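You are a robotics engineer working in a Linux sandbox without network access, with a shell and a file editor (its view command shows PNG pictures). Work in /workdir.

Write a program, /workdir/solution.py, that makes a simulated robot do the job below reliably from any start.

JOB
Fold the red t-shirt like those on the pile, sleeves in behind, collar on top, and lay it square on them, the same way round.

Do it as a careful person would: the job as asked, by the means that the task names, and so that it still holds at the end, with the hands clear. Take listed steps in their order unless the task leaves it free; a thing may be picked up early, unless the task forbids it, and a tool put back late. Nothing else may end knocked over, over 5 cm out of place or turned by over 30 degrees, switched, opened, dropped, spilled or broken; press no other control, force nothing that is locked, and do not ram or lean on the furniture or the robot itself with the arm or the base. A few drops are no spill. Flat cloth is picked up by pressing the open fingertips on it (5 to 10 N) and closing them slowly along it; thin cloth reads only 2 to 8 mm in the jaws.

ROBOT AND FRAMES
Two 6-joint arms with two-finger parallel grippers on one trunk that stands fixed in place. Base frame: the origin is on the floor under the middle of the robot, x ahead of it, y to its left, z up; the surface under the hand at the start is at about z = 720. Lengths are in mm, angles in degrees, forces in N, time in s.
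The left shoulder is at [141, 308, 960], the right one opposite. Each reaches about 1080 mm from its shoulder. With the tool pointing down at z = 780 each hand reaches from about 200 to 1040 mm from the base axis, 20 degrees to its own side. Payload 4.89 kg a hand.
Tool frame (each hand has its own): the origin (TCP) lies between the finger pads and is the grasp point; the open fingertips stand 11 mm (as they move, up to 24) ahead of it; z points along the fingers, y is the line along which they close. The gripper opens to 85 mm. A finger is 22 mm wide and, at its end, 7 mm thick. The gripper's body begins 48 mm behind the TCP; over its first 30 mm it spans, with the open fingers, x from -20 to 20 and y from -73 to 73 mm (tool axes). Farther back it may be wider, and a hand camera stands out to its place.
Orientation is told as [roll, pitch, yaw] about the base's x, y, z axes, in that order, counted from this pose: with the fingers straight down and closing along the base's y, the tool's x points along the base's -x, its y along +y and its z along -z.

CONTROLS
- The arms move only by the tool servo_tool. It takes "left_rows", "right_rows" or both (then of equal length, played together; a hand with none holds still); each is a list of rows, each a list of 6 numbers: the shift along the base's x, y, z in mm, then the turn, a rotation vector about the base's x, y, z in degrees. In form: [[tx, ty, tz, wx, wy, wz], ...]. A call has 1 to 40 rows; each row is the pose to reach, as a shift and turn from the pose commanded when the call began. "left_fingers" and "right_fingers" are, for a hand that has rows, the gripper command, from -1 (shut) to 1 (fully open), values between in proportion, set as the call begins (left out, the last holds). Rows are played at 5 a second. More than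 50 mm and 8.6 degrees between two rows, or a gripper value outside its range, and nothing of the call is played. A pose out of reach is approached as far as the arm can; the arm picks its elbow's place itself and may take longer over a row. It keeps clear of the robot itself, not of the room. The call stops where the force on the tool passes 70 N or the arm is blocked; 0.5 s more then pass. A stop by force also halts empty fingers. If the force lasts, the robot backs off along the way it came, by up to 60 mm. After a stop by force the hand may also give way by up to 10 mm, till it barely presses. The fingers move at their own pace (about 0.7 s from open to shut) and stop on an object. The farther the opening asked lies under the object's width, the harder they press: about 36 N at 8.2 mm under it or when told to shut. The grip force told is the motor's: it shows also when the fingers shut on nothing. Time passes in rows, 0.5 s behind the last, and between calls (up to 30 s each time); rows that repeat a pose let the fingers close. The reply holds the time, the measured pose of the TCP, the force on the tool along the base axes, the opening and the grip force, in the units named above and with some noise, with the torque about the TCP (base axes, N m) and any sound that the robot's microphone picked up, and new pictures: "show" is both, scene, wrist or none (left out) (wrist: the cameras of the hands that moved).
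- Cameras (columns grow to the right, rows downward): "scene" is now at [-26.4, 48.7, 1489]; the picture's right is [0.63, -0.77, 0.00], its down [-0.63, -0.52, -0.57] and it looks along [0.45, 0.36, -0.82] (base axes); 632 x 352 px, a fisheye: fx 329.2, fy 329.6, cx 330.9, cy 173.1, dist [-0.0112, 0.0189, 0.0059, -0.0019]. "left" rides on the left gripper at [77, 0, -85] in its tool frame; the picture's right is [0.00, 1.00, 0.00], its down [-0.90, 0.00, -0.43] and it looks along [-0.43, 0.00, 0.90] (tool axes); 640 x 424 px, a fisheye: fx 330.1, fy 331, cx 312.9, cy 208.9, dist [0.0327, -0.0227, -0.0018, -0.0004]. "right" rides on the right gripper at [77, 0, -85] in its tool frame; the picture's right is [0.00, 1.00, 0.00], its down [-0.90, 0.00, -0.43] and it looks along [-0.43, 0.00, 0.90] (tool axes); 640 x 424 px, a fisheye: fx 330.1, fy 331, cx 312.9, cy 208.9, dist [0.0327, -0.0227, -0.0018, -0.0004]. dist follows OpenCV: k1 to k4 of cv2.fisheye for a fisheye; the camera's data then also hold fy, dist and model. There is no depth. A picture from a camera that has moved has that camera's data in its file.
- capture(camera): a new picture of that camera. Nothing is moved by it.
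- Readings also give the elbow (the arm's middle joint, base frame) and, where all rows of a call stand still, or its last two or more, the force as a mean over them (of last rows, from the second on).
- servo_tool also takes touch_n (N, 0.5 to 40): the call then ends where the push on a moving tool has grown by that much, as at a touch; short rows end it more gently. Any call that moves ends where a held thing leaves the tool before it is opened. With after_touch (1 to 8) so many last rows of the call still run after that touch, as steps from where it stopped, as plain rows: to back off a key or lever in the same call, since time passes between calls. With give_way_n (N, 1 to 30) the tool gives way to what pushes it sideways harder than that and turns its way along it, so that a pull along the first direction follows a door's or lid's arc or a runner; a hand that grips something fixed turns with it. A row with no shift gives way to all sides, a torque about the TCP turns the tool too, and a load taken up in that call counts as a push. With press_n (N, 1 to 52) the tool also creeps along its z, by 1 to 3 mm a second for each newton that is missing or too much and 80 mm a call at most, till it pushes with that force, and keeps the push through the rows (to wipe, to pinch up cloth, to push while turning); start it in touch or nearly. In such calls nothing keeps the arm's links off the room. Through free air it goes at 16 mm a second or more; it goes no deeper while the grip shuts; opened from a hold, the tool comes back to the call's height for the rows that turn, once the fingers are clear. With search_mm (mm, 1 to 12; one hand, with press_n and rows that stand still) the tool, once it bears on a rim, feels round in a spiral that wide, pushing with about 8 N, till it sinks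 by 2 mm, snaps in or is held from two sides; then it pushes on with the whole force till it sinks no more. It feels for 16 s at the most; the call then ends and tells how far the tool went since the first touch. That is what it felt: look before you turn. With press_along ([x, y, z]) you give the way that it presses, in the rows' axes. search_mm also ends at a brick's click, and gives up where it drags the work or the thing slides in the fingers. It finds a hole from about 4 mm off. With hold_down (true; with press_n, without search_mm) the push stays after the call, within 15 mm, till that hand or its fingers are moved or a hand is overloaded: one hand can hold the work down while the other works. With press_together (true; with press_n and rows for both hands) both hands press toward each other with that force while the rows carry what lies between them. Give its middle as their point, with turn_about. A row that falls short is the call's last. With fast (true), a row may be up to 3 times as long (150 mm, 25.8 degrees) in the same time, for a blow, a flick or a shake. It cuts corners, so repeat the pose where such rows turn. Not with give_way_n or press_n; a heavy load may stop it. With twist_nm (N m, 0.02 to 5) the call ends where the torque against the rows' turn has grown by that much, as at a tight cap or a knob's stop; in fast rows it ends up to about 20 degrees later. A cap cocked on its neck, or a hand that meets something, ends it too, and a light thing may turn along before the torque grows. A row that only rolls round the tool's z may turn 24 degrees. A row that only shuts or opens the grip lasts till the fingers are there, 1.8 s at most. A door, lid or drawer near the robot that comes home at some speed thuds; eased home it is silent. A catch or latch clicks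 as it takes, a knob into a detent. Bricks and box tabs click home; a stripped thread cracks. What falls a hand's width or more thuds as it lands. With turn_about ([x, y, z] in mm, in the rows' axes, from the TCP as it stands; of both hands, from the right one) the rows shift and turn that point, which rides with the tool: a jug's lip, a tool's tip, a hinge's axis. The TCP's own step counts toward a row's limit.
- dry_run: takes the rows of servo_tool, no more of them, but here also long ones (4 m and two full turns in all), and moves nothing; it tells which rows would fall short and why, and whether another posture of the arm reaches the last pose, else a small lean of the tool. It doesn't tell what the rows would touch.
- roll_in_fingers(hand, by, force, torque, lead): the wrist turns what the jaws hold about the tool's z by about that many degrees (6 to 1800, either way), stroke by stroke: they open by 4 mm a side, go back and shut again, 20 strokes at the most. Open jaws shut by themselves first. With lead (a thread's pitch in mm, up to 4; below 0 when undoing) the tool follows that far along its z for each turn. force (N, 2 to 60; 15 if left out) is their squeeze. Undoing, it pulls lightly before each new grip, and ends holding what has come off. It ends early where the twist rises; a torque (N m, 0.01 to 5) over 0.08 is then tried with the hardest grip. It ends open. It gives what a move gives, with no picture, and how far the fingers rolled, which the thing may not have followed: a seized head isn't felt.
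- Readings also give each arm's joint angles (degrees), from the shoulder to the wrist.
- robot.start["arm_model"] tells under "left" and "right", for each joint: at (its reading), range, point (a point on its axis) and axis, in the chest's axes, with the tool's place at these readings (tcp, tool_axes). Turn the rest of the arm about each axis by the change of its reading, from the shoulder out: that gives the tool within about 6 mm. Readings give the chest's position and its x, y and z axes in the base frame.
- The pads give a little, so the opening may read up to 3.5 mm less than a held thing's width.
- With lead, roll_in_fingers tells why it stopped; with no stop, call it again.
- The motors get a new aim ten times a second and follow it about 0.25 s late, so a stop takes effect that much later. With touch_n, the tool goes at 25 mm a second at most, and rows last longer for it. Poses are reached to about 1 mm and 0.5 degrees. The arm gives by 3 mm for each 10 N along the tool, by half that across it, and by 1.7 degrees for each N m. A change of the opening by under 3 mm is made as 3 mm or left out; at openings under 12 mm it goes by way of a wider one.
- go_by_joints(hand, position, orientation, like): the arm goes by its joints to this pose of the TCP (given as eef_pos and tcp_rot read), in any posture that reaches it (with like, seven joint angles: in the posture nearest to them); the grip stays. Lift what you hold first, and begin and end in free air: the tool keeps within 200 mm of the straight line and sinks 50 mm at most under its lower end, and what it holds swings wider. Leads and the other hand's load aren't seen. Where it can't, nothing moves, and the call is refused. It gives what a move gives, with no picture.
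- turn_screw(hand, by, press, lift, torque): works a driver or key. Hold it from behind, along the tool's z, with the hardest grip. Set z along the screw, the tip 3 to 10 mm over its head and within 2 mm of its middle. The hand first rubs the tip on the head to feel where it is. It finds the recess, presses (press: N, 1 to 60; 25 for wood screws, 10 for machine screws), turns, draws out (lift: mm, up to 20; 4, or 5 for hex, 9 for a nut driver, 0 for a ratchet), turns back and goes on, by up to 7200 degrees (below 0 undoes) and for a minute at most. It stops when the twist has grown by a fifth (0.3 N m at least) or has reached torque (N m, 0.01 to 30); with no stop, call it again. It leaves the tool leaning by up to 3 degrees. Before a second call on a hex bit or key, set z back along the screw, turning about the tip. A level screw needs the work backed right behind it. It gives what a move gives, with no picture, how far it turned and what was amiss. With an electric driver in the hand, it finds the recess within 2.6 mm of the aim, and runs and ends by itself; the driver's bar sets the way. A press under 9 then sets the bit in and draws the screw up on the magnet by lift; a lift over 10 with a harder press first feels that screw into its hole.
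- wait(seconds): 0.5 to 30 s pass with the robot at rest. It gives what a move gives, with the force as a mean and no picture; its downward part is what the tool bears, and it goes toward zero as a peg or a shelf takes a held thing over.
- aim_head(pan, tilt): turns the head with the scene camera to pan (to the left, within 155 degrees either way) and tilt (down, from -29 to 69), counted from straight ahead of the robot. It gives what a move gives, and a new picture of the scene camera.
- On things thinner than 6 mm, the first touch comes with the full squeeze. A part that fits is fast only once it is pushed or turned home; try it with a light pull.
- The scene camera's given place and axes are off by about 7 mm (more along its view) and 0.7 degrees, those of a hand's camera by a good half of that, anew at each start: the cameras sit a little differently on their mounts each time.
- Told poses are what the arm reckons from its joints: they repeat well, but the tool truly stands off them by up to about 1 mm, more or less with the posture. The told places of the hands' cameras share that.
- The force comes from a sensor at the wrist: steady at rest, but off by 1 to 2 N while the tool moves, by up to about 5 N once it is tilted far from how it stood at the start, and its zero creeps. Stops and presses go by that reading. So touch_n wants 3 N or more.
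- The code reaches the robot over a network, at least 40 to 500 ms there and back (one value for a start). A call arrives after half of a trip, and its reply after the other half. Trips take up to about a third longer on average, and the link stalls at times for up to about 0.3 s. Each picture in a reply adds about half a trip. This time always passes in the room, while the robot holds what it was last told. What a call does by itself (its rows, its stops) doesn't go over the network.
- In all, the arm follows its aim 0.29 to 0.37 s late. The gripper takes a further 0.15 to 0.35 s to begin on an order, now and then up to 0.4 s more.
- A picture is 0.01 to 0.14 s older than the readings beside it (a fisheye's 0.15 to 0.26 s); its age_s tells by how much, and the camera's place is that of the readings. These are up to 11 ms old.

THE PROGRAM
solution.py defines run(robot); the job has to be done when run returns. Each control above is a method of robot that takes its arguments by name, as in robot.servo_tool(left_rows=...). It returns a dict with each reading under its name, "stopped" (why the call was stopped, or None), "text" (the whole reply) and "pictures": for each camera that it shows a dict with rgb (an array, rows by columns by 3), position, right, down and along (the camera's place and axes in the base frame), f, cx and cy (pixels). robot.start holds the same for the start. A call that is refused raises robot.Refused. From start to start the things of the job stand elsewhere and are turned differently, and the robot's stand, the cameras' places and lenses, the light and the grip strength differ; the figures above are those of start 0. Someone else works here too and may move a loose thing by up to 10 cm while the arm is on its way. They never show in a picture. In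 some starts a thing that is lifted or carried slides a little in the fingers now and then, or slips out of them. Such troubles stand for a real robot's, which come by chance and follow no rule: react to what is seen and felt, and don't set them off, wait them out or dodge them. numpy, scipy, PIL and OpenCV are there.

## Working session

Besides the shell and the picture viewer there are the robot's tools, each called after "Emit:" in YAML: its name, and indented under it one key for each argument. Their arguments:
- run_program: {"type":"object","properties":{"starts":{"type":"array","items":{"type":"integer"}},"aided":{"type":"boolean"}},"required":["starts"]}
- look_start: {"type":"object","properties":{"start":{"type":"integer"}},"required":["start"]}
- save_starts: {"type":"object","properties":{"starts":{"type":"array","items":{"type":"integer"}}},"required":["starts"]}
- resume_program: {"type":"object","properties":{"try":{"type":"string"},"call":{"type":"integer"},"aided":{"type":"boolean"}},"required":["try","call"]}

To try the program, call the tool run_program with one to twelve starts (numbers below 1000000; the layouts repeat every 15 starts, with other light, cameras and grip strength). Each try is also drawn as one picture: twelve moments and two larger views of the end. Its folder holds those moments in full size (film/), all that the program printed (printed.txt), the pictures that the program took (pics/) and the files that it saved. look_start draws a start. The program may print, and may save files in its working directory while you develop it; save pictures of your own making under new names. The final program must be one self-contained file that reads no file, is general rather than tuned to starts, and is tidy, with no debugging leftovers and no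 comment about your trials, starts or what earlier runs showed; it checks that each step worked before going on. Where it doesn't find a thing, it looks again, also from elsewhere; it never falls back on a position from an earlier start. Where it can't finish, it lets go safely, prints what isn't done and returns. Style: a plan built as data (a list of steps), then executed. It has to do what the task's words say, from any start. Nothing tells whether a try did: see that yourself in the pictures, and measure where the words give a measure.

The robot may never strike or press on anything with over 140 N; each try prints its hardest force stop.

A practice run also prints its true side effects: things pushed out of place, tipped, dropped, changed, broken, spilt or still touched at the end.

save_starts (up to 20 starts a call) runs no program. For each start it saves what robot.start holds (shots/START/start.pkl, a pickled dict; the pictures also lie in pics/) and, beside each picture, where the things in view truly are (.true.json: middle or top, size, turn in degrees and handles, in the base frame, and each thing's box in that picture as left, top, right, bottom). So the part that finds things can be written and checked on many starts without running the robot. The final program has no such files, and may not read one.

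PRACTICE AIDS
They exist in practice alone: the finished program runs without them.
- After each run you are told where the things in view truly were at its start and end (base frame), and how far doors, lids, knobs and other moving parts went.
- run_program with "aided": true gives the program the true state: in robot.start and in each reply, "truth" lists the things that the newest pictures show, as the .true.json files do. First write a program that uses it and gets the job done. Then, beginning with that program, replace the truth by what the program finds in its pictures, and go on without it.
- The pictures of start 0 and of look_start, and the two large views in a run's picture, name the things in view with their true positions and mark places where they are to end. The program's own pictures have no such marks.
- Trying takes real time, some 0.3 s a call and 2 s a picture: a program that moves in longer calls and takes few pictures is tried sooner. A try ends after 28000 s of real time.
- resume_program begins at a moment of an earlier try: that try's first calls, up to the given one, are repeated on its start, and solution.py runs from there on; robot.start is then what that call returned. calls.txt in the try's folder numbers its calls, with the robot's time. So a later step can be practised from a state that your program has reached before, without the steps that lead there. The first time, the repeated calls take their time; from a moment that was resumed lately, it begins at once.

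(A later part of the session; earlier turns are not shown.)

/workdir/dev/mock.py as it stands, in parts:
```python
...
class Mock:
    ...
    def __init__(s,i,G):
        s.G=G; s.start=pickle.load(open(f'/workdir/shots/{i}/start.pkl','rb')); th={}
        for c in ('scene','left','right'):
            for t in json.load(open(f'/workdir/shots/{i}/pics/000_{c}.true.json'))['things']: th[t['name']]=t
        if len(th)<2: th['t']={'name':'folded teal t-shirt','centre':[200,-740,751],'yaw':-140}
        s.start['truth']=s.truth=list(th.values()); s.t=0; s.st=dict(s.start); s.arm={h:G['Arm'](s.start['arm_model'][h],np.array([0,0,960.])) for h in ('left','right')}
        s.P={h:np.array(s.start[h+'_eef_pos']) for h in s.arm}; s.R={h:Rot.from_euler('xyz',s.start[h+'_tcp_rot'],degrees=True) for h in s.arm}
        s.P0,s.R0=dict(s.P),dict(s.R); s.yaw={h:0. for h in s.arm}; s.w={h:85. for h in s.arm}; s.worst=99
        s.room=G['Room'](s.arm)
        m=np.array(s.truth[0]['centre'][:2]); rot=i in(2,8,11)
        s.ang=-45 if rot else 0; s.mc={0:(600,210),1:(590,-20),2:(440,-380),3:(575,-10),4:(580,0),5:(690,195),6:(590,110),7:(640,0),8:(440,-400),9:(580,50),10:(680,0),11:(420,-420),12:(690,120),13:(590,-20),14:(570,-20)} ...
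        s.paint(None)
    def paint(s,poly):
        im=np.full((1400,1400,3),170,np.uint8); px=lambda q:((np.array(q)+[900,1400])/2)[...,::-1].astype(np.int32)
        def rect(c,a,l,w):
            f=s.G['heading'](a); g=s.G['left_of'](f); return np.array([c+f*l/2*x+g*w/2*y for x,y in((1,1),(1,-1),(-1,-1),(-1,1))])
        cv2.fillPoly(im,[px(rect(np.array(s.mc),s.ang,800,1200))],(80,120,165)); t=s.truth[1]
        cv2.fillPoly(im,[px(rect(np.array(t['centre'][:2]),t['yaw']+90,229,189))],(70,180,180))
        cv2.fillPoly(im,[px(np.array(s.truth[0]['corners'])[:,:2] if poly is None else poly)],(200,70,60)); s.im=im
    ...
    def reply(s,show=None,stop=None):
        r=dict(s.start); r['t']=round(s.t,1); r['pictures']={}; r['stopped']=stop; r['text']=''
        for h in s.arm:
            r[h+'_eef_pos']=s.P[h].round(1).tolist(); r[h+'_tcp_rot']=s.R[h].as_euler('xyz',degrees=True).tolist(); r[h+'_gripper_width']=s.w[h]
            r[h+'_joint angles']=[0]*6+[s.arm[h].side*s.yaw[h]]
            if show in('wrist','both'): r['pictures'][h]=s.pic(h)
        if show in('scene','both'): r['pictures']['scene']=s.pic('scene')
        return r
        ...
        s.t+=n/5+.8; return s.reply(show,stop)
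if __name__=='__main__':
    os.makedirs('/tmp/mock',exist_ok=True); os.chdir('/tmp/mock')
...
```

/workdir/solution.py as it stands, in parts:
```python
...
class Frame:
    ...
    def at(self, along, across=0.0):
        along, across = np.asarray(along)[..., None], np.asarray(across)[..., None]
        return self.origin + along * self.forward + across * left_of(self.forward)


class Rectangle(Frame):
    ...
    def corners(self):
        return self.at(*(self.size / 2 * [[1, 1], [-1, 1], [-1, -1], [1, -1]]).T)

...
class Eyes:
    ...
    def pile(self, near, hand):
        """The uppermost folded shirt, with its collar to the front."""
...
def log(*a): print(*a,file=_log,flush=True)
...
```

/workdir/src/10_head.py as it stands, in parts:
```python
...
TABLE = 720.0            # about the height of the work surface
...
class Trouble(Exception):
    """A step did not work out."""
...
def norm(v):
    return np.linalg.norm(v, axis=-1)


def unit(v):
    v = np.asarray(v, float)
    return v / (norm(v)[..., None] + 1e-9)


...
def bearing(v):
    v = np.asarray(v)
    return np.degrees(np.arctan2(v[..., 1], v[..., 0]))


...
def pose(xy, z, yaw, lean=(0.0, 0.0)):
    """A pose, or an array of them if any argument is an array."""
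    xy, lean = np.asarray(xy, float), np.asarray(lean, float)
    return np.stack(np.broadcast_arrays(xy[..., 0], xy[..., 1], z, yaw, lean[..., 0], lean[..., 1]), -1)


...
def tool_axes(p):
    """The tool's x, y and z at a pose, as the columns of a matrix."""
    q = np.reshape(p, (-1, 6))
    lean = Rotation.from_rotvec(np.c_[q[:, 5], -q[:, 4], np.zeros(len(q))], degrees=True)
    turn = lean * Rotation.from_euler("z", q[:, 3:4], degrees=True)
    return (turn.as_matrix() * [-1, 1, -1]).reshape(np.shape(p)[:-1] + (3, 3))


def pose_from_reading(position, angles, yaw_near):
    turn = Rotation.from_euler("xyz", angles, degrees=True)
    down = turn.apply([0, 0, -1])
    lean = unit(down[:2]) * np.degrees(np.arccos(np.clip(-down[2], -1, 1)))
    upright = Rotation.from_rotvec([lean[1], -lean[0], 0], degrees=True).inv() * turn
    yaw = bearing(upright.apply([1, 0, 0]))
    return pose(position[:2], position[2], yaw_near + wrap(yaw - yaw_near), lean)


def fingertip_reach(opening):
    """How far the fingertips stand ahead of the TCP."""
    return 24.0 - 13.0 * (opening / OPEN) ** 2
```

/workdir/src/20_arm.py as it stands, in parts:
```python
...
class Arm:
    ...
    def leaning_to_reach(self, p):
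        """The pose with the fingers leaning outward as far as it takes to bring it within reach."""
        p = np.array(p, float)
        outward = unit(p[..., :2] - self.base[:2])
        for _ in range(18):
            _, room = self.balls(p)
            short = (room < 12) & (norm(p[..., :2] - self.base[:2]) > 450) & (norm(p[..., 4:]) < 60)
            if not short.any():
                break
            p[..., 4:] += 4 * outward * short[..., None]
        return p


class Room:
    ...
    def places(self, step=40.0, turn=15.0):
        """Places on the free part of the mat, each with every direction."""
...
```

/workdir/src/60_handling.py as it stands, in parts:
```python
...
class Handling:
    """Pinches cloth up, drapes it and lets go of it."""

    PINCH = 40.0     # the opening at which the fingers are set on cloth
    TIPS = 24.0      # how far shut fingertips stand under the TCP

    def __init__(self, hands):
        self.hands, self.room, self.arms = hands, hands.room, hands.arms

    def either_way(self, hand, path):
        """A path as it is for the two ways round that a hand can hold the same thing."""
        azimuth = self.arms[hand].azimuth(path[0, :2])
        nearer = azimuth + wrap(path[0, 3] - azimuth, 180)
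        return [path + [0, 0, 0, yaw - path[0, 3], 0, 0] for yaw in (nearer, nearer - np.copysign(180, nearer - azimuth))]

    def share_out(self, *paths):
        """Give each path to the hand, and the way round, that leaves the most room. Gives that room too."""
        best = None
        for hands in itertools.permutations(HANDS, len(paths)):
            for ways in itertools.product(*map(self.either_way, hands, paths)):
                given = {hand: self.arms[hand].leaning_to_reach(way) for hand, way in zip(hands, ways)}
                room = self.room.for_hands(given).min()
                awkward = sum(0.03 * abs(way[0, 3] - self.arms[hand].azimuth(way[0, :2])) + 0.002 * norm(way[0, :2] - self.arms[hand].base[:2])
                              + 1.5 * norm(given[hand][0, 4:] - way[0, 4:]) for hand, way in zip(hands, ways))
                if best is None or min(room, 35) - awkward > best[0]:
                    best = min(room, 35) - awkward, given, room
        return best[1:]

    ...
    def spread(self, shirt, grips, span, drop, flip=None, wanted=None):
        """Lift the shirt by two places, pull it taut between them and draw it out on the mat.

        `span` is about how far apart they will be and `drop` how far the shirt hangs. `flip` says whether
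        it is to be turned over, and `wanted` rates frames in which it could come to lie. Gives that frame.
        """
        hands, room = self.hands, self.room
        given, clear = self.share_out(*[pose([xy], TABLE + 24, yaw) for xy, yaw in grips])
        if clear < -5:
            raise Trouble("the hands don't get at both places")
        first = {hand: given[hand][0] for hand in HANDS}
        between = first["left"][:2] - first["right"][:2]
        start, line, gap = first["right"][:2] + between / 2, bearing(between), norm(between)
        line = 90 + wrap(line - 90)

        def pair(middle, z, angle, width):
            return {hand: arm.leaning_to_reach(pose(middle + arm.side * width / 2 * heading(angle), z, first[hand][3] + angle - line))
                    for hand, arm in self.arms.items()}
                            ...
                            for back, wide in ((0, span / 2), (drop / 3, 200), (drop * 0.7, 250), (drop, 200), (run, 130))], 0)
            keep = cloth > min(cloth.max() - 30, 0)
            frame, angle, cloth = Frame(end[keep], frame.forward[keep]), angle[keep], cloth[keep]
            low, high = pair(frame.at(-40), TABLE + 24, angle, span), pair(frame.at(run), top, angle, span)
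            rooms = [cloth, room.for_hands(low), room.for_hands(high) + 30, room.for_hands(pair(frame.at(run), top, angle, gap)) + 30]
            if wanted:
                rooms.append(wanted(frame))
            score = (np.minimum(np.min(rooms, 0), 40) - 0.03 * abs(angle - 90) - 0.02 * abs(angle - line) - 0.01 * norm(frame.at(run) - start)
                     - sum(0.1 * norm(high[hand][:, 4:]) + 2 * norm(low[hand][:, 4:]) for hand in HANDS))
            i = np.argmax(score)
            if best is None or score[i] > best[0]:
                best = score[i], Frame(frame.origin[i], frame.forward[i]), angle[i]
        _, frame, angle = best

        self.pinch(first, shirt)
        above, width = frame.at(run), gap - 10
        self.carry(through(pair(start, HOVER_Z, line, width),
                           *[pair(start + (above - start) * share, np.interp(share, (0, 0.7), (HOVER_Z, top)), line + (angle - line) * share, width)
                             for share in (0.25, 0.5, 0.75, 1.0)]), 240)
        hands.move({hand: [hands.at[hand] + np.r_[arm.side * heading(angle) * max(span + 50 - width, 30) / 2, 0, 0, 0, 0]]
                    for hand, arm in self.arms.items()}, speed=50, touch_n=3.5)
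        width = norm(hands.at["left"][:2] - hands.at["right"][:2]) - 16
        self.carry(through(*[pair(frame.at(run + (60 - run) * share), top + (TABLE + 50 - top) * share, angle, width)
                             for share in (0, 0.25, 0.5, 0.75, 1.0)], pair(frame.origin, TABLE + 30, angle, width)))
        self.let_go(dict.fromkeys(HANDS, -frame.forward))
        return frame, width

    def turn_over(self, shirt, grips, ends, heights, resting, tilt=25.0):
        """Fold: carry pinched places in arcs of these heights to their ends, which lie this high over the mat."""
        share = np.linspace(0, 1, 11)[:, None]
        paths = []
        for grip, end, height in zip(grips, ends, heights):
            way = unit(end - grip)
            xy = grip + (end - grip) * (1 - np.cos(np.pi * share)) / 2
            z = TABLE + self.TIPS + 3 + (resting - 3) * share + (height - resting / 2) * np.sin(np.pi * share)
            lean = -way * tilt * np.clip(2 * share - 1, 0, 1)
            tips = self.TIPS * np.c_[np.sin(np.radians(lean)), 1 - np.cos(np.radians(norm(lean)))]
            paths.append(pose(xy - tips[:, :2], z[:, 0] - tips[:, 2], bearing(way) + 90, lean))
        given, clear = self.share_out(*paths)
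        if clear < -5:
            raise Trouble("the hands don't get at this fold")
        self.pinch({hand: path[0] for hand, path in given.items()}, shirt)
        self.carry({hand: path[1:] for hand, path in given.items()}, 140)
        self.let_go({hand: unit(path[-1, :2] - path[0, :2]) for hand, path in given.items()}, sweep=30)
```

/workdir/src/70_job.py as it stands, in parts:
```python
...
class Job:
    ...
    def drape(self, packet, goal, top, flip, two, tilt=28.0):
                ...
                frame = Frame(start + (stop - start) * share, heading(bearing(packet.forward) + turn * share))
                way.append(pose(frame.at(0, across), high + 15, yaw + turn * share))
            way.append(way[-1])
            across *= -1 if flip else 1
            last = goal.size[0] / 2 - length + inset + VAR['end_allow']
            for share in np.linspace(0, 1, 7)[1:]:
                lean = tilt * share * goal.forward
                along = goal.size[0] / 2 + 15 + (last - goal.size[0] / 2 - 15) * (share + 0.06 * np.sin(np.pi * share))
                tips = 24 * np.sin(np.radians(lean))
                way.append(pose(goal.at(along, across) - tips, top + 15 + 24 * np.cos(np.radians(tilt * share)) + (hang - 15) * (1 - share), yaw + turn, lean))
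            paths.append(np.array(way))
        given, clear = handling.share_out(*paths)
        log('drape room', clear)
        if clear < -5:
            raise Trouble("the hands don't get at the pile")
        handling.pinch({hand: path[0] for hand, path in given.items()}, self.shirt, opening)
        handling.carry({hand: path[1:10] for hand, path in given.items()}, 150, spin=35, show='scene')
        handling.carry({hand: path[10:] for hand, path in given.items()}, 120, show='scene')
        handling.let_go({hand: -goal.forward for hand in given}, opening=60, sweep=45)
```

```bash
cd /workdir && python3 - <<'EOF'
p='dev/mock.py'; s=open(p).read()
a=s.index("if __name__")
s=s[:a]+'''
def hook(G,M):
    """ideal cloth: repaint the shirt after each handling step"""
    H,Pn,Frame=G['Handling'],G['Pattern'],G['Frame']; half=np.array([Pn.HEM,Pn.ARMPIT,Pn.CUFF,Pn.TIP,Pn.HORN,Pn.NAPE]); flat=np.vstack([half,half[-2::-1]*(1,-1)])
    def show(poly): M.poly=np.array(poly); M.paint(M.poly)
    def refl(P,a,n): d=(P-a)@n; return P-2*np.maximum(d,0)[:,None]*n
    def dense(P): return G['resampled'](np.vstack([P,P[:1]]),5.)
    def union(P,a,n):
        im=np.zeros((3000,3000),'u1'); d=(P-a)@n
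        for Q in (P-np.maximum(d,0)[:,None]*n, P-(d+np.maximum(d,0))[:,None]*n): cv2.fillPoly(im,[(Q+1500).astype('i')],1)
        im=cv2.morphologyEx(im,cv2.MORPH_OPEN,np.ones((5,5),'u1'))
        return max(cv2.findContours(im,cv2.RETR_EXTERNAL,cv2.CHAIN_APPROX_NONE)[0],key=len)[::4,0]-1500.
    M.show=show; M.flat=flat
    f0=H.lay_out
    def lay_out(s,*a,**k):
        fr=f0(s,*a,**k); show(fr.at(*np.array([(-15,0),(300,110),(470,0),(330,-110)]).T)); return fr
    H.lay_out=lay_out; f1=H.spread
    def spread(s,shirt,grips,span,drop,*a,**k):
        r=f1(s,shirt,grips,span,drop,*a,**k); fr=r[0]
        if span<330: show(fr.at(*(flat-(19,0)).T))
        elif span<460: show(fr.at(*np.array([(-15,235),(50,235),(60,160),(320,160),(320,-160),(60,-160),(50,-235),(-15,-235)]).T))
        else:
            a,b=Pn.HEM*1.,Pn.TIP*(1,-1); u=G['unit'](b-a); n=G['left_of'](u); n*=-np.sign(n@(Pn.NAPE-a)); Q=union(dense(flat),a,n)-(a+b)/2
            show(fr.at(-Q@n,Q@u))
        return r
    H.spread=spread; f2=H.turn_over
    def turn_over(s,shirt,grips,ends,*a,**k):
        f2(s,shirt,grips,ends,*a,**k); show(union(dense(M.poly),(np.mean(grips,0)+np.mean(ends,0))/2,G['unit'](grips[0]-ends[0])))
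    H.turn_over=turn_over
    for C in (H,G['Job']):
        if hasattr(C,'drape'):
            f3=C.drape
            def drape(s,*a,**k):
                r=f3(s,*a,**k); show(s.room.pile.corners()); return r
            C.drape=drape
if __name__=='__main__':
    os.makedirs('/tmp/mock',exist_ok=True); os.chdir('/tmp/mock')
    for a in sys.argv[1:]:
        i=int(a.split(':')[0]); G={}; exec(compile(open('/workdir/solution.py').read(),'/workdir/solution.py','exec'),G); print('start',a); M=Mock(i,G); hook(G,M)
        if ':' in a:
            c=G['CTX'][int(a.split(':')[1])]; M.P['left']=np.array(c['at'],float); M.P['right']=np.array([500,-400,1200.]); M.show(G['Frame'](np.array(c['near'])-(180,0),(1,0)).at(*M.flat.T))
        G['run'](M); os.system(f'cp log.txt log{i}.txt')
'''
s=s.replace("s.P0,s.R0=dict(s.P),dict(s.R);","s.P0,s.R0=dict(s.P),dict(s.R); s.start0=dict(s.start);")
s=s.replace("r[h+'_joint angles']=[0]*6+[s.arm[h].side*s.yaw[h]]","r[h+'_joint angles']=[0]*6+[s.arm[h].side*s.yaw[h]]; r['truth']=s.truth")
open(p,'w').write(s)
EOF
time python3 dev/mock.py 13:0 1:1 9:2 6:3; cut -c1-210 /tmp/mock/log13.txt
```

```text
start 13:0
   tight -14 71.50000000000003 {'left': (138, [709.0, 230.0, 858.0, -60.0, -22.0, -12.0]), 'right': (-14, [784.0, 100.0, 858.0, 120.0, -5.0, -1.0])}
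   tight -14 73.90000000000003 {'left': (127, [587.0, 205.0, 1220.0, 10.0, -4.0, -12.0]), 'right': (-14, [571.0, -38.0, 1220.0, 10.0, -2.0, 14.0])}
   tight -18 95.10000000000002 {'left': (-18, [718.0, -245.0, 888.0, -66.0, -15.0, -23.0]), 'right': (204, [489.0, -450.0, 1220.0, -4.0, -0.0, 0.0])}
   tight -18 97.70000000000002 {'left': (-18, [494.0, -65.0, 1220.0, -27.0, -0.0, -19.0]), 'right': (167, [503.0, -370.0, 1220.0, -27.0, -0.0, 13.0])}
done 102.9
start 1:1
   tight -19 97.7 {'left': (-19, [551.0, -494.0, 888.0, -186.0, 31.0, -21.0]), 'right': (204, [486.0, -476.0, 1220.0, -7.0, -0.0, -0.0])}
   tight -19 100.3 {'left': (-19, [472.0, -85.0, 1220.0, -31.0, -0.0, -19.0]), 'right': (168, [473.0, -399.0, 1220.0, -31.0, 1.0, 13.0])}
done 106.3
start 9:2
   tight -25 70.70000000000002 {'left': (100, [735.0, 255.0, 858.0, -75.0, -24.0, -7.0]), 'right': (-25, [775.0, 111.0, 858.0, 105.0, -11.0, 3.0])}
   tight -25 73.10000000000002 {'left': (100, [583.0, 238.0, 1220.0, 13.0, -3.0, -12.0]), 'right': (-25, [561.0, -20.0, 1220.0, 13.0, -1.0, 15.0])}
#1 [0] t=0.5 n=0 seconds=0.5 
context {'at': [648.0, 204.0, 1220.1], 'error': {'left': [-1.45121722, 0.68171159], 'right': [4.35886104, 0.02655998]}, 'mat': [591.0, 42.0, 89.86949721791152, 1196.0, 797.0], 'pile': [605.0, -297.0, 24.0, 216,
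#2 [0] t=0.5 n=0 pan=0 tilt=48 
file 1368
#3 [0] t=2.7 n=7 left=1.0 right=1.0  |l 665 223 1220.0 r -14 1 8 F 0 0 0 w85.0 |r 614 -82 1220.0 r 17 -7 7 F 0 0 0 w85.0
OBS start 5 [811. 110.] area 144492.0 print 0.0 {'centre': [600.0, 145.0, 746.0], 'top_z': 793.0, 'own_corners': [[619.0, 140.0, 721.0], [578.0, 193.0, 721.0], [551.0, 226.0, 725.0], [675.0, 80.0, 721.0]], 'lie
CTX 5 {'at': [665.0, 223.0, 1220.0], 'error': {'left': [-1.45, 0.68], 'right': [4.36, 0.03]}, 'mat': [591.0, 42.0, 89.87, 1196.0, 797.0], 'pile': [605.0, -297.0, 24.0, 216, 175], 'near': [811.0, 110.0]}
hem 0.993417883927155
>> hold_by_hem 
#6 [0] t=5.1 n=8 left=-0.06 right=-0.06  |l 620 251 811.1 r 0 0 -90 F 0 0 0 w40.0 |r 618 -30 811.1 r 0 -0 90 F 0 0 0 w40.0
#9 [1] t=6.1 n=1   |l 620 251 765.1 r 0 0 -90 F 0 0 0 w40.0 |r 618 -30 765.1 r 0 -0 90 F 0 0 0 w40.0
#10 [1] t=8.1 n=6 touch_n=6 touch |l 620 251 737.1 r 0 0 -90 F 0 0 0 w40.0
#11 [1] t=10.1 n=6 touch_n=6 touch |r 618 -30 737.1 r 0 -0 90 F 0 0 0 w40.0
#12 [1] t=11.1 n=1 left=-1.0 right=-1.0  |l 620 251 744.1 r 0 0 -90 F 0 0 0 w4.0 |r 618 -30 744.1 r 0 -0 90 F 0 0 0 w4.0
#15 [1] t=14.9 n=15   |l 765 334 1220.0 r -0 0 -60 F 0 0 0 w4.0 |r 900 100 1220.0 r -56 -1 121 F 0 0 0 w4.0
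#16 [1] t=16.5 n=4 touch_n=3.5 touch |l 748 364 1220.0 r -0 0 -60 F 0 0 0 w4.0 |r 918 70 1220.0 r -56 -1 121 F 0 0 0 w4.0
#17 [1] t=20.9 n=18   |l 310 102 750.0 r 0 -0 -60 F 0 0 0 w4.0 |r 472 -178 750.0 r -0 0 120 F 0 0 0 w4.0
#18 [1] t=23.5 n=9 left=0.06 right=0.06  |l 275 82 840.0 r 0 -0 -60 F 0 0 0 w45.0 |r 437 -198 840.0 r -0 0 120 F 0 0 0 w45.0
#19 [1] t=26.1 n=9 left=1.0 right=1.0  |l 504 158 1220.0 r -11 6 6 F 0 0 0 w85.0 |r 527 -45 1220.0 r 11 6 7 F 0 0 0 w85.0
OBS hold_by_hem 21 [537.2  70. ] area 144968.0 print 0.0 {'centre': [600.0, 145.0, 746.0], 'top_z': 793.0, 'own_corners': [[619.0, 140.0, 721.0], [578.0, 193.0, 721.0], [551.0, 226.0, 725.0], [675.0, 80.0, 721.
CTX 21 {'at': [504.0, 158.0, 1220.0], 'error': {'left': [-1.45, 0.68], 'right': [4.36, 0.03]}, 'mat': [591.0, 42.0, 89.87, 1196.0, 797.0], 'pile': [605.0, -297.0, 24.0, 216, 175], 'near': [537.0, 70.0]}
hem 0.9978469865745323
flat 0.9978469865745323 [0.983342674784021, 0.9969261023234417, 0.9929220384534841, 0.995865449943107, 0.9941209704169048, 0.9940602555352194]
>> fold_side 1 92 14 
#22 [1] t=28.5 n=8 right=-0.06 left=-0.06  |l 520 272 811.1 r 0 -0 30 F 0 0 0 w40.0 |r 320 82 811.1 r 0 -0 30 F 0 0 0 w40.0
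#25 [1] t=29.5 n=1   |l 520 272 765.1 r 0 -0 30 F 0 0 0 w40.0 |r 320 82 765.1 r 0 -0 30 F 0 0 0 w40.0
#26 [1] t=31.5 n=6 touch_n=6 touch |r 320 82 737.1 r 0 -0 30 F 0 0 0 w40.0
#27 [1] t=33.5 n=6 touch_n=6 touch |l 520 272 737.1 r 0 -0 30 F 0 0 0 w40.0
#28 [1] t=34.5 n=1 right=-1.0 left=-1.0  |l 520 272 744.2 r 0 -0 30 F 0 0 0 w4.0 |r 320 82 744.2 r 0 -0 30 F 0 0 0 w4.0
#31 [1] t=37.7 n=12   |l 635 75 755.8 r 25 -0 30 F 0 0 0 w4.0 |r 370 -4 755.8 r 25 -0 30 F 0 0 0 w4.0
#32 [1] t=40.1 n=8 right=0.06 left=0.06  |l 650 49 845.8 r 25 -0 30 F 0 0 0 w45.0 |r 385 -30 845.8 r 25 -0 30 F 0 0 0 w45.0
#33 [1] t=42.3 n=7 left=1.0 right=1.0  |l 475 165 1220.0 r -11 6 7 F 0 0 0 w85.0 |r 502 -38 1220.0 r 11 6 8 F 0 0 0 w85.0
OBS fold_side 35 [553.2  25. ] area 111380.0 print 0.0 {'centre': [600.0, 145.0, 746.0], 'top_z': 793.0, 'own_corners': [[619.0, 140.0, 721.0], [578.0, 193.0, 721.0], [551.0, 226.0, 725.0], [675.0, 80.0, 721.0]
CTX 35 {'at': [475.0, 165.0, 1220.0], 'error': {'left': [-1.45, 0.68], 'right': [4.36, 0.03]}, 'mat': [591.0, 42.0, 89.87, 1196.0, 797.0], 'pile': [605.0, -297.0, 24.0, 216, 175], 'near': [553.0, 25.0]}
>> fold_side -1 92 18 
#36 [1] t=44.7 n=8 right=-0.06 left=-0.06  |l 728 -83 811.2 r -0 0 30 F 0 0 0 w40.0 |r 460 -160 811.2 r -0 -0 30 F 0 0 0 w40.0
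#39 [1] t=45.7 n=1   |l 728 -83 765.2 r -0 0 30 F 0 0 0 w40.0 |r 460 -160 765.2 r -0 -0 30 F 0 0 0 w40.0
#40 [1] t=47.7 n=6 touch_n=6 touch |r 460 -160 737.2 r -0 -0 30 F 0 0 0 w40.0
#41 [1] t=49.7 n=6 touch_n=6 touch |l 728 -83 737.2 r -0 0 30 F 0 0 0 w40.0
#42 [1] t=50.7 n=1 right=-1.0 left=-1.0  |l 728 -83 744.1 r -0 0 30 F 0 0 0 w4.0 |r 460 -160 744.1 r -0 -0 30 F 0 0 0 w4.0
#45 [1] t=53.9 n=12   |l 612 117 759.7 r -25 -0 30 F 0 0 0 w4.0 |r 412 -77 759.7 r -25 -0 30 F 0 0 0 w4.0
#46 [1] t=56.3 n=8 right=0.06 left=0.06  |l 597 143 849.7 r -25 -0 30 F 0 0 0 w45.0 |r 397 -51 849.7 r -25 -0 30 F 0 0 0 w45.0
#47 [1] t=58.5 n=7 left=1.0 right=1.0  |l 500 125 1220.0 r -11 6 2 F 0 0 0 w85.0 |r 509 -80 1220.0 r 11 6 3 F 0 0 0 w85.0
OBS fold_side 49 [551.2  52. ] area 80028.0 print 0.0 {'centre': [600.0, 145.0, 746.0], 'top_z': 793.0, 'own_corners': [[619.0, 140.0, 721.0], [578.0, 193.0, 721.0], [551.0, 226.0, 725.0], [675.0, 80.0, 721.0]]
CTX 49 {'at': [500.0, 125.0, 1220.0], 'error': {'left': [-1.45, 0.68], 'right': [4.36, 0.03]}, 'mat': [591.0, 42.0, 89.87, 1196.0, 797.0], 'pile': [605.0, -297.0, 24.0, 216, 175], 'near': [551.0, 52.0]}
>> fold_across 
#50 [2] t=61.1 n=9 left=-0.06 right=-0.06  |l 354 26 811.1 r 0 0 -60 F 0 0 0 w40.0 |r 430 -105 811.1 r 0 -0 120 F 0 0 0 w40.0
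#53 [2] t=62.1 n=1   |l 354 26 765.1 r 0 0 -60 F 0 0 0 w40.0 |r 430 -105 765.1 r 0 -0 120 F 0 0 0 w40.0
#54 [2] t=64.1 n=6 touch_n=6 touch |l 354 26 737.1 r 0 0 -60 F 0 0 0 w40.0
#55 [2] t=66.1 n=6 touch_n=6 touch |r 430 -105 737.1 r 0 -0 120 F 0 0 0 w40.0
#56 [2] t=67.1 n=1 left=-1.0 right=-1.0  |l 354 26 744.1 r 0 0 -60 F 0 0 0 w4.0 |r 430 -105 744.1 r 0 -0 120 F 0 0 0 w4.0
#59 [2] t=71.5 n=18   |l 683 215 767.7 r -25 -0 -60 F 0 0 0 w4.0 |r 758 84 767.7 r 5 -2 120 F 0 0 0 w4.0
#60 [2] t=73.9 n=8 left=0.06 right=0.06  |l 709 230 857.7 r -25 -0 -60 F 0 0 0 w45.0 |r 784 100 857.7 r 5 -2 120 F 0 0 0 w45.0
#61 [2] t=76.5 n=9 left=1.0 right=1.0  |l 587 205 1220.0 r -11 6 9 F 0 0 0 w85.0 |r 571 -38 1220.0 r 14 0 10 F 0 0 0 w85.0
OBS fold_across 63 [638.7 103.1] area 40300.0 print 0.0 {'centre': [600.0, 145.0, 746.0], 'top_z': 793.0, 'own_corners': [[619.0, 140.0, 721.0], [578.0, 193.0, 721.0], [551.0, 226.0, 725.0], [675.0, 80.0, 721.0
CTX 63 {'at': [587.0, 205.0, 1220.0], 'error': {'left': [-1.45, 0.68], 'right': [4.36, 0.03]}, 'mat': [591.0, 42.0, 89.87, 1196.0, 797.0], 'pile': [605.0, -297.0, 24.0, 216, 175], 'near': [639.0, 103.0]}
packet [218.3 188. ]
#64 [2] t=78.5 n=6 left=1.0 right=1.0  |l 484 491 1220.0 r 0 0 10 F 0 0 0 w85.0 |r 575 -304 1130.0 r 0 6 13 F 0 0 0 w85.0
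pile [ 592.9 -300.6] [216.  177.6] {'red t-shirt': {'name': 'red t-shirt', 'centre': [600.0, 145.0, 746.0], 'corners': [[548.0, 59.0, 751.0], [710.0, 67.0, 727.0], [620.0, 258.0, 728.0], [485.0, 166.0, 725.0]],
>> drape 762 True False 
drape room 12.49528601809186
#66 [2] t=81.1 n=9 left=0.41  |l 571 65 807.5 r 0 0 -60 F 0 0 0 w60.00000000000001 |r 489 -450 1220.0 r 0 0 -4 F 0 0 0 w85.0
#68 [2] t=82.1 n=1   |l 571 65 761.5 r 0 0 -60 F 0 0 0 w60.00000000000001
#69 [2] t=84.1 n=6 touch_n=6 touch |l 571 65 733.5 r 0 0 -60 F 0 0 0 w60.00000000000001
#70 [2] t=85.1 n=1 left=-1.0  |l 571 65 740.5 r 0 0 -60 F 0 0 0 w4.0
#72 [2] t=91.7 n=29 show=scene  |l 480 -350 994.3 r 1 -8 -66 F 0 0 0 w4.0
#73 [2] t=95.1 n=13 show=scene  |l 677 -263 798.2 r -24 -15 -63 F 0 0 0 w4.0
#74 [2] t=97.7 n=9 left=0.41  |l 718 -245 888.2 r -24 -15 -63 F 0 0 0 w60.00000000000001
#75 [2] t=100.1 n=8 left=1.0 right=1.0  |l 494 -64 1220.0 r -17 -8 -26 F 0 0 0 w85.0 |r 503 -370 1220.0 r 11 6 -26 F 0 0 0 w85.0
OBS drape 77 [ 573.9 -304.6] area 31820.0 print 0.0 {'centre': [600.0, 145.0, 746.0], 'top_z': 793.0, 'own_corners': [[619.0, 140.0, 721.0], [578.0, 193.0, 721.0], [551.0, 226.0, 725.0], [675.0, 80.0, 721.0]], 
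CTX 77 {'at': [494.0, -65.0, 1220.0], 'error': {'left': [-1.45, 0.68], 'right': [4.36, 0.03]}, 'mat': [591.0, 42.0, 89.87, 1196.0, 797.0], 'pile': [592.9, -300.6, -156.09, 216.0, 177.6], 'near': [574.0, -305.0]
#78 [2] t=102.9 n=10 left=1.0 right=1.0  |l 484 491 1220.0 r 0 -0 10 F 0 0 0 w85.0 |r 588 -302 1000.0 r 0 6 13 F 0 0 0 w85.0Traceback (most recent call last):
  File "/workdir/dev/mock.py", line 103, in <module>
    G['run'](M); os.system(f'cp log.txt log{i}.txt')
    ~~~~~~~~^^^
  File "/workdir/solution.py", line 1164, in run
    J.drape(J.packet,J.room.pile,762,VAR['hem_over'],VAR['two'])
    ~~~~~~~^^^^^^^^^^^^^^^^^^^^^^^^^^^^^^^^^^^^^^^^^^^^^^^^^^^^^
  File "/workdir/dev/mock.py", line 95, in drape
    r=f3(s,*a,**k); show(s.room.pile.corners()); return r
  File "/workdir/solution.py", line 1118, in g
    try: return f(s,*a,**k)
                ~^^^^^^^^^^
  File "/workdir/solution.py", line 1073, in drape
    raise Trouble("the hands don't get at the pile")
Trouble: the hands don't get at the pile

real	0m7.479s
user	0m7.242s
sys	0m0.608s
```

```bash
cd /workdir && python3 - <<'EOF'
p='dev/mock.py'; s=open(p).read()
s=s.replace("""cv2.fillPoly(im,[px(rect(np.array(t['centre'][:2]),t['yaw']+90,229,189))],(70,180,180))""",
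"""cv2.fillPoly(im,[px(s.G['Frame'](t['centre'][:2],s.G['heading'](t['yaw']+90)).at(*(1.06*np.array([(-108,88),(92,88),(108,52),(93,0),(108,-52),(92,-88),(-108,-88)])).T))],(70,180,180))""")
open(p,'w').write(s)
p='src/60_handling.py'; s=open(p).read()
a=s.index('        share = np.linspace(0, 1, 11)'); b=s.index('        if clear < -5:\n            raise Trouble("the hands don\'t get at this fold")')
s=s[:a]+'''        share = np.linspace(0, 1, 11)
        for lean in (tilt, tilt / 2, 0.0):
            paths = []
            for grip, end, height in zip(grips, ends, heights):
                xy = grip + np.outer((1 - np.cos(np.pi * share)) / 2, end - grip)
                z = TABLE + 3 + (resting - 3) * share + (height - resting / 2) * np.sin(np.pi * share)
                way = unit(end - grip)
                paths.append(self.with_tips_at(xy, z, bearing(way) + 90, np.outer(np.clip(2 * share - 1, 0, 1), -lean * way)))
            if self.share_out(*paths, lean=False)[1] > 12:
                break
        given, clear = self.share_out(*paths)
'''+s[b:]
s=s.replace('''    def share_out(self, *paths):''','''    def with_tips_at(self, xy, z, yaw, lean=(0.0, 0.0)):
        """Poses that have the shut fingertips at these places."""
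        p = pose(xy, z, yaw, lean)
        p[..., :3] -= self.TIPS * tool_axes(p)[..., 2]
        return p

    def share_out(self, *paths, lean=True):''')
s=s.replace("given = {hand: self.arms[hand].leaning_to_reach(way) for hand, way in zip(hands, ways)}","given = {hand: self.arms[hand].leaning_to_reach(way) if lean else way for hand, way in zip(hands, ways)}")
s=s.replace("- sum(0.1 * norm(high[hand][:, 4:]) + 2","- sum(0.1 * norm(high[hand][:, 4:]) + 0.4 * np.maximum(norm(high[hand][:, 4:]) - 25, 0) + 2")
open(p,'w').write(s)
p='src/70_job.py'; s=open(p).read()
s=s.replace('''                tips = 24 * np.sin(np.radians(lean))
                way.append(pose(goal.at(along, across) - tips, top + 15 + 24 * np.cos(np.radians(tilt * share)) + (hang - 15) * (1 - share), yaw + turn, lean))
''','''                way.append(handling.with_tips_at(goal.at(along, across), top + 15 + (hang - 15) * (1 - share), yaw + turn, lean))
''')
open(p,'w').write(s)
EOF
python3 dev/build.py dev/x1.py 005_start13:72 005_start1:73:hem_over=False,cross_h=80 005_start9:89:inset=30,opening=80,side_h=1.0 005_start6:72:hem_over=False,cross_h=130,inset=15,opening=45,side_h=0.6,tilt=0;  python3 dev/mock.py 13:0 1:1 9:2 6:3; for i in 13 1 9 6; do grep -A8 ">> hold_by" /tmp/mock/log$i.txt | tail -3 | cut -c1-200;  grep -A9 ">> drape" /tmp/mock/log$i.txt | cut -c1-200; done
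```

```text
start 13:0
done 106.3
start 1:1
done 108.7
start 9:2
done 104.5
start 6:3
done 109.3
#15 [1] t=14.5 n=13   |l 809 265 1220.0 r 7 -4 -75 F 0 0 0 w4.0 |r 879 3 1220.0 r -39 -8 108 F 0 0 0 w4.0
#16 [1] t=16.1 n=4 touch_n=3.5 touch |l 800 298 1220.0 r 7 -4 -75 F 0 0 0 w4.0 |r 888 -30 1220.0 r -39 -8 108 F 0 0 0 w4.0
#17 [1] t=20.3 n=17   |l 309 158 750.0 r -0 -0 -75 F 0 0 0 w4.0 |r 393 -154 750.0 r -0 -0 105 F 0 0 0 w4.0
>> drape 762 True False 
drape room 19.713020282158936
#66 [2] t=82.3 n=9 left=0.41  |l 552 54 807.5 r 0 0 105 F 0 0 0 w60.00000000000001 |r 489 -450 1220.0 r -0 -0 -4 F 0 0 0 w85.0
#68 [2] t=83.3 n=1   |l 552 54 761.5 r 0 0 105 F 0 0 0 w60.00000000000001
#69 [2] t=85.3 n=6 touch_n=6 touch |l 552 54 733.5 r 0 0 105 F 0 0 0 w60.00000000000001
#70 [2] t=86.3 n=1 left=-1.0  |l 552 54 740.5 r 0 0 105 F 0 0 0 w4.0
#72 [2] t=93.7 n=33   |l 704 -225 993.5 r 2 -15 -53 F 0 0 0 w4.0
#73 [2] t=95.1 n=3 show=scene  |l 705 -252 993.5 r 7 -19 -67 F 0 0 0 w4.0
#74 [2] t=98.5 n=13 show=scene  |l 510 -338 798.2 r 28 -0 -66 F 0 0 0 w4.0
#75 [2] t=101.1 n=9 left=0.41  |l 469 -357 888.2 r 28 -0 -66 F 0 0 0 w60.00000000000001
#15 [1] t=14.5 n=13   |l 859 162 1220.0 r 23 -7 -91 F 0 0 0 w4.0 |r 859 -108 1220.0 r -26 -10 93 F 0 0 0 w4.0
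#16 [1] t=16.1 n=4 touch_n=3.5 touch |l 859 197 1220.0 r 23 -7 -91 F 0 0 0 w4.0 |r 859 -143 1220.0 r -26 -10 93 F 0 0 0 w4.0
#17 [1] t=20.3 n=17   |l 349 189 750.0 r 0 0 -90 F 0 0 0 w4.0 |r 349 -135 750.0 r -0 0 90 F 0 0 0 w4.0
>> drape 762 False False 
drape room 49.605781477717585
#68 [2] t=84.3 n=8 right=0.41  |l 488 463 1220.0 r 0 0 6 F 0 0 0 w85.0 |r 498 35 807.5 r 0 -0 -89 F 0 0 0 w60.00000000000001
#70 [2] t=85.3 n=1   |r 498 35 761.5 r 0 -0 -89 F 0 0 0 w60.00000000000001
#71 [2] t=87.3 n=6 touch_n=6 touch |r 498 35 733.5 r 0 -0 -89 F 0 0 0 w60.00000000000001
#72 [2] t=88.3 n=1 right=-1.0  |r 498 35 740.5 r 0 -0 -89 F 0 0 0 w4.0
#74 [2] t=95.7 n=33   |r 662 -318 997.2 r 0 -0 70 F 0 0 0 w4.0
#75 [2] t=97.1 n=3 show=scene  |r 689 -349 997.2 r 0 -0 84 F 0 0 0 w4.0
#76 [2] t=100.5 n=13 show=scene  |r 473 -327 798.2 r -28 0 84 F 0 0 0 w4.0
#77 [2] t=103.1 n=9 right=0.41  |r 428 -322 888.2 r -28 0 84 F 0 0 0 w60.00000000000001
#15 [1] t=14.7 n=15   |l 823 335 1220.0 r -7 3 105 F 0 0 0 w4.0 |r 893 73 1220.0 r -47 -11 110 F 0 0 0 w4.0
#16 [1] t=16.3 n=4 touch_n=3.5 touch |l 814 368 1220.0 r -7 3 105 F 0 0 0 w4.0 |r 902 40 1220.0 r -47 -11 110 F 0 0 0 w4.0
#17 [1] t=20.5 n=17   |l 323 228 750.0 r 0 0 105 F 0 0 0 w4.0 |r 407 -84 750.0 r 0 0 105 F 0 0 0 w4.0
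>> drape 762 True False 
drape room 21.91246583798329
#66 [2] t=80.3 n=8 right=0.88  |l 485 486 1220.0 r -0 0 9 F 0 0 0 w85.0 |r 566 126 802.5 r -0 0 -75 F 0 0 0 w80.0
#68 [2] t=81.3 n=1   |r 566 126 756.5 r -0 0 -75 F 0 0 0 w80.0
#69 [2] t=83.3 n=6 touch_n=6 touch |r 566 126 728.5 r -0 0 -75 F 0 0 0 w80.0
#70 [2] t=84.3 n=1 right=-1.0  |r 566 126 735.5 r -0 0 -75 F 0 0 0 w4.0
#72 [2] t=91.7 n=33   |r 790 -163 990.7 r 0 0 80 F 0 0 0 w4.0
#73 [2] t=93.3 n=4 show=scene  |r 800 -206 990.7 r 0 0 100 F 0 0 0 w4.0
#74 [2] t=96.5 n=12 show=scene  |r 592 -243 798.2 r -28 0 100 F 0 0 0 w4.0
#75 [2] t=99.1 n=9 right=0.41  |r 548 -251 888.2 r -28 0 100 F 0 0 0 w60.00000000000001
#15 [1] t=14.9 n=15   |l 906 111 1220.0 r -34 12 86 F 0 0 0 w4.0 |r 906 -161 1220.0 r -31 -9 92 F 0 0 0 w4.0
#16 [1] t=16.5 n=4 touch_n=3.5 touch |l 906 145 1220.0 r -34 12 86 F 0 0 0 w4.0 |r 906 -195 1220.0 r -31 -9 92 F 0 0 0 w4.0
#17 [1] t=20.7 n=17   |l 396 137 750.0 r -0 0 90 F 0 0 0 w4.0 |r 396 -187 750.0 r 0 -0 90 F 0 0 0 w4.0
>> drape 762 False False 
drape room 60.205705950044944
#67 [2] t=85.5 n=9 right=0.06  |l 478 522 1220.0 r 0 -0 14 F 0 0 0 w85.0 |r 551 -27 810.3 r 0 -0 -90 F 0 0 0 w45.0
#69 [2] t=86.5 n=1   |r 551 -27 764.3 r 0 -0 -90 F 0 0 0 w45.0
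#70 [2] t=88.5 n=6 touch_n=6 touch |r 551 -27 736.3 r 0 -0 -90 F 0 0 0 w45.0
#71 [2] t=89.5 n=1 right=-1.0  |r 551 -27 743.4 r 0 -0 -90 F 0 0 0 w4.0
#73 [2] t=96.9 n=33   |r 808 -201 1006.3 r 0 -0 68 F 0 0 0 w4.0
#74 [2] t=98.1 n=2 show=scene  |r 826 -209 1006.3 r 0 -0 75 F 0 0 0 w4.0
#75 [2] t=101.5 n=13 show=scene  |r 607 -151 798.2 r -28 -0 75 F 0 0 0 w4.0
#76 [2] t=104.1 n=9 right=0.41  |r 564 -139 888.2 r -28 -0 75 F 0 0 0 w60.00000000000001
```

```bash
cd /workdir && python3 - <<'EOF'
p='src/20_arm.py'; s=open(p).read()
s=s.replace('''        """The pose with the fingers leaning outward as far as it takes to bring it within reach."""
        p = np.array(p, float)
        outward = unit(p[..., :2] - self.base[:2])
''','''        """The pose with the hand leaning about its fingertips as far as it takes to bring it within reach."""
        p = np.array(p, float)
        outward, tips = unit(p[..., :2] - self.base[:2]), tips_of(p)
''').replace('''            p[..., 4:] += 4 * outward * short[..., None]
''','''            p[..., 4:] += 4 * outward * short[..., None]
            p[..., :3] += tips - tips_of(p)
''')
open(p,'w').write(s)
p='src/10_head.py'; s=open(p).read()
s=s.replace('''def pose_from_reading(''','''def tips_of(p):
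    """Where the shut fingertips are at a pose."""
    return p[..., :3] + fingertip_reach(0.0) * tool_axes(p)[..., 2]


def with_tips_at(xy, z, yaw, lean=(0.0, 0.0)):
    p = pose(xy, z, yaw, lean)
    p[..., :3] += p[..., :3] - tips_of(p)
    return p


def pose_from_reading(''')
open(p,'w').write(s)
p='src/60_handling.py'; s=open(p).read()
a=s.index('    def with_tips_at'); b=s.index('    def share_out'); s=s[:a]+s[b:]
s=s.replace("self.with_tips_at","with_tips_at").replace("    TIPS = 24.0      # how far shut fingertips stand under the TCP\n","")
s=s.replace('width = norm(hands.at["left"][:2] - hands.at["right"][:2]) - 16','width = norm(tips_of(hands.at["left"]) - tips_of(hands.at["right"])) - 16')
open(p,'w').write(s)
p='src/70_job.py'; s=open(p).read()
s=s.replace("handling.with_tips_at","with_tips_at"); open(p,'w').write(s)
EOF
python3 dev/build.py dev/x1.py 005_start13:72 005_start1:73:hem_over=False,cross_h=80 005_start9:89:inset=30,opening=80,side_h=1.0 005_start6:72:hem_over=False,cross_h=130,inset=15,opening=45,side_h=0.6,tilt=0;  python3 dev/mock.py 13:0 1:1 9:2 6:3; for a in 13:74 1:75 9:91 6:74; do grep -B2 -A1 "^${a#*:} " runs/005_start${a%:*}/calls.txt | tr '\n' ';'; echo; done
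```

```text
start 13:0
done 106.3
start 1:1
done 108.5
start 9:2
done 104.3
start 6:3
done 109.3
72 142.7 s servo_tool;73 142.8 s capture;74 143.0 s capture;75 147.6 s servo_tool;
73 142.3 s servo_tool;74 142.4 s capture;75 142.5 s capture;76 145.8 s servo_tool;
89 196.0 s servo_tool;90 196.3 s capture;91 196.7 s capture;92 200.3 s servo_tool;
72 136.7 s servo_tool;73 136.8 s capture;74 136.9 s capture;75 140.6 s servo_tool;
```

```bash
cd /workdir && python3 dev/build.py dev/x1.py 005_start13:72 005_start1:73:hem_over=False,cross_h=80 005_start9:76:inset=30,opening=80,side_h=1.0 005_start6:72:hem_over=False,cross_h=130,inset=15,opening=45,side_h=0.6,tilt=0; grep -B2 -A1 "^78 " runs/005_start9/calls.txt
```

```text
76 158.8 s servo_tool
77 159.1 s capture
78 159.5 s capture
79 163.3 s servo_tool
```

Emit:
resume_program:
  try: "005_start13"
  call: 74
  aided: true

```text
start 13: the program ran to its end; ended at 313 s after 97 calls; force stops 0; side effects: none; picture: runs/006_start13/film.png
truly, at the start (base frame, mm): red t-shirt middle [600.0, 145.0, 746.0], its own corners (two of the hem, then the upper outer ends) [[619.0, 140.0, 721.0], [578.0, 193.0, 721.0], [551.0, 226.0, 725.0], [675.0, 80.0, 721.0]], the middle of its top edge [585.0, 259.0, 721.0], 24% lying open; folded teal t-shirt middle [605.0, -297.0, 751.0], turned -66.0 degrees; folded yellow t-shirt middle [602.0, -296.0, 730.0], turned -68.0 degrees
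truly, at the end (base frame, mm): red t-shirt middle [580.0, -306.0, 780.0], its own corners (two of the hem, then the upper outer ends) [[675.0, -247.0, 769.0], [691.0, -279.0, 777.0], [582.0, -303.0, 770.0], [597.0, -340.0, 773.0]], the middle of its top edge [689.0, -279.0, 786.0], 23% lying open; folded teal t-shirt middle [606.0, -300.0, 751.0], turned -70.0 degrees; folded yellow t-shirt middle [603.0, -296.0, 730.0], turned -70.0 degrees
done 312.6
```

Emit:
resume_program:
  try: "005_start1"
  call: 75
  aided: true

```text
start 1: the program crashed; ended at 218 s after 45 calls; force stops 0; side effects: beach tee is still touched; picture: runs/007_start1/film.png
truly, at the start (base frame, mm): red t-shirt middle [614.0, 126.0, 746.0], its own corners (two of the hem, then the upper outer ends) [[633.0, 125.0, 721.0], [583.0, 169.0, 721.0], [551.0, 197.0, 725.0], [699.0, 76.0, 721.0]], the middle of its top edge [578.0, 235.0, 721.0], 24% lying open; folded teal t-shirt middle [580.0, -341.0, 751.0], turned -96.0 degrees; folded yellow t-shirt middle [579.0, -342.0, 730.0], turned -98.0 degrees
truly, at the end (base frame, mm): red t-shirt middle [590.0, -16.0, 725.0], its own corners (two of the hem, then the upper outer ends) [[767.0, 128.0, 728.0], [770.0, -159.0, 750.0], [463.0, -235.0, 736.0], [486.0, 140.0, 752.0]], the middle of its top edge [391.0, -2.0, 722.0], 85% lying open; folded yellow t-shirt middle [579.0, -343.0, 730.0], turned -98.0 degrees; folded teal t-shirt middle [580.0, -341.0, 751.0], turned -95.0 degrees
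Traceback (most recent call last):
  File "solution.py", line 1173, in run
    J.fold_side(1,92,14); J.fold_side(-1,92,18); J.fold_across(); log('packet',J.packet.size)
    ~~~~~~~~~~~^^^^^^^^^
  File "solution.py", line 1129, in g
    try: return f(s,*a,**k)
                ~^^^^^^^^^^
  File "solution.py", line 1033, in fold_side
    self.handling.turn_over(self.shirt, frame.at(*(grips * (1, side)).T), frame.at(*(ends * (1, side)).T),
    ~~~~~~~~~~~~~~~~~~~~~~~^^^^^^^^^^^^^^^^^^^^^^^^^^^^^^^^^^^^^^^^^^^^^^^^^^^^^^^^^^^^^^^^^^^^^^^^^^^^^^^
  File "solution.py", line 959, in turn_over
    self.pinch({hand: path[0] for hand, path in given.items()}, shirt)
    ~~~~~~~~~~^^^^^^^^^^^^^^^^^^^^^^^^^^^^^^^^^^^^^^^^^^^^^^^^^^^^^^^^
  File "solution.py", line 1159, in pinch
    r=P(s,poses,*a)
  File "solution.py", line 834, in pinch
    raise Trouble("the fingers shut on nothing")
<run_path>.Trouble: the fingers shut on nothing
```

```bash
ls -la --time-style=full-iso /workdir/runs | tail -5
```

```text
drwxr-xr-x  4 agent agent 4096 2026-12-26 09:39:28.050700611 +0000 005_start6
drwxr-xr-x  4 agent agent 4096 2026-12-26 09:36:16.274692522 +0000 005_start7
drwxr-xr-x  4 agent agent 4096 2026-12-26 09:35:45.346691218 +0000 005_start9
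drwxr-xr-x  4 agent agent 4096 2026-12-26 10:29:56.082828328 +0000 006_start13
drwxr-xr-x  4 agent agent 4096 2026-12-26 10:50:10.922879568 +0000 007_start1
```

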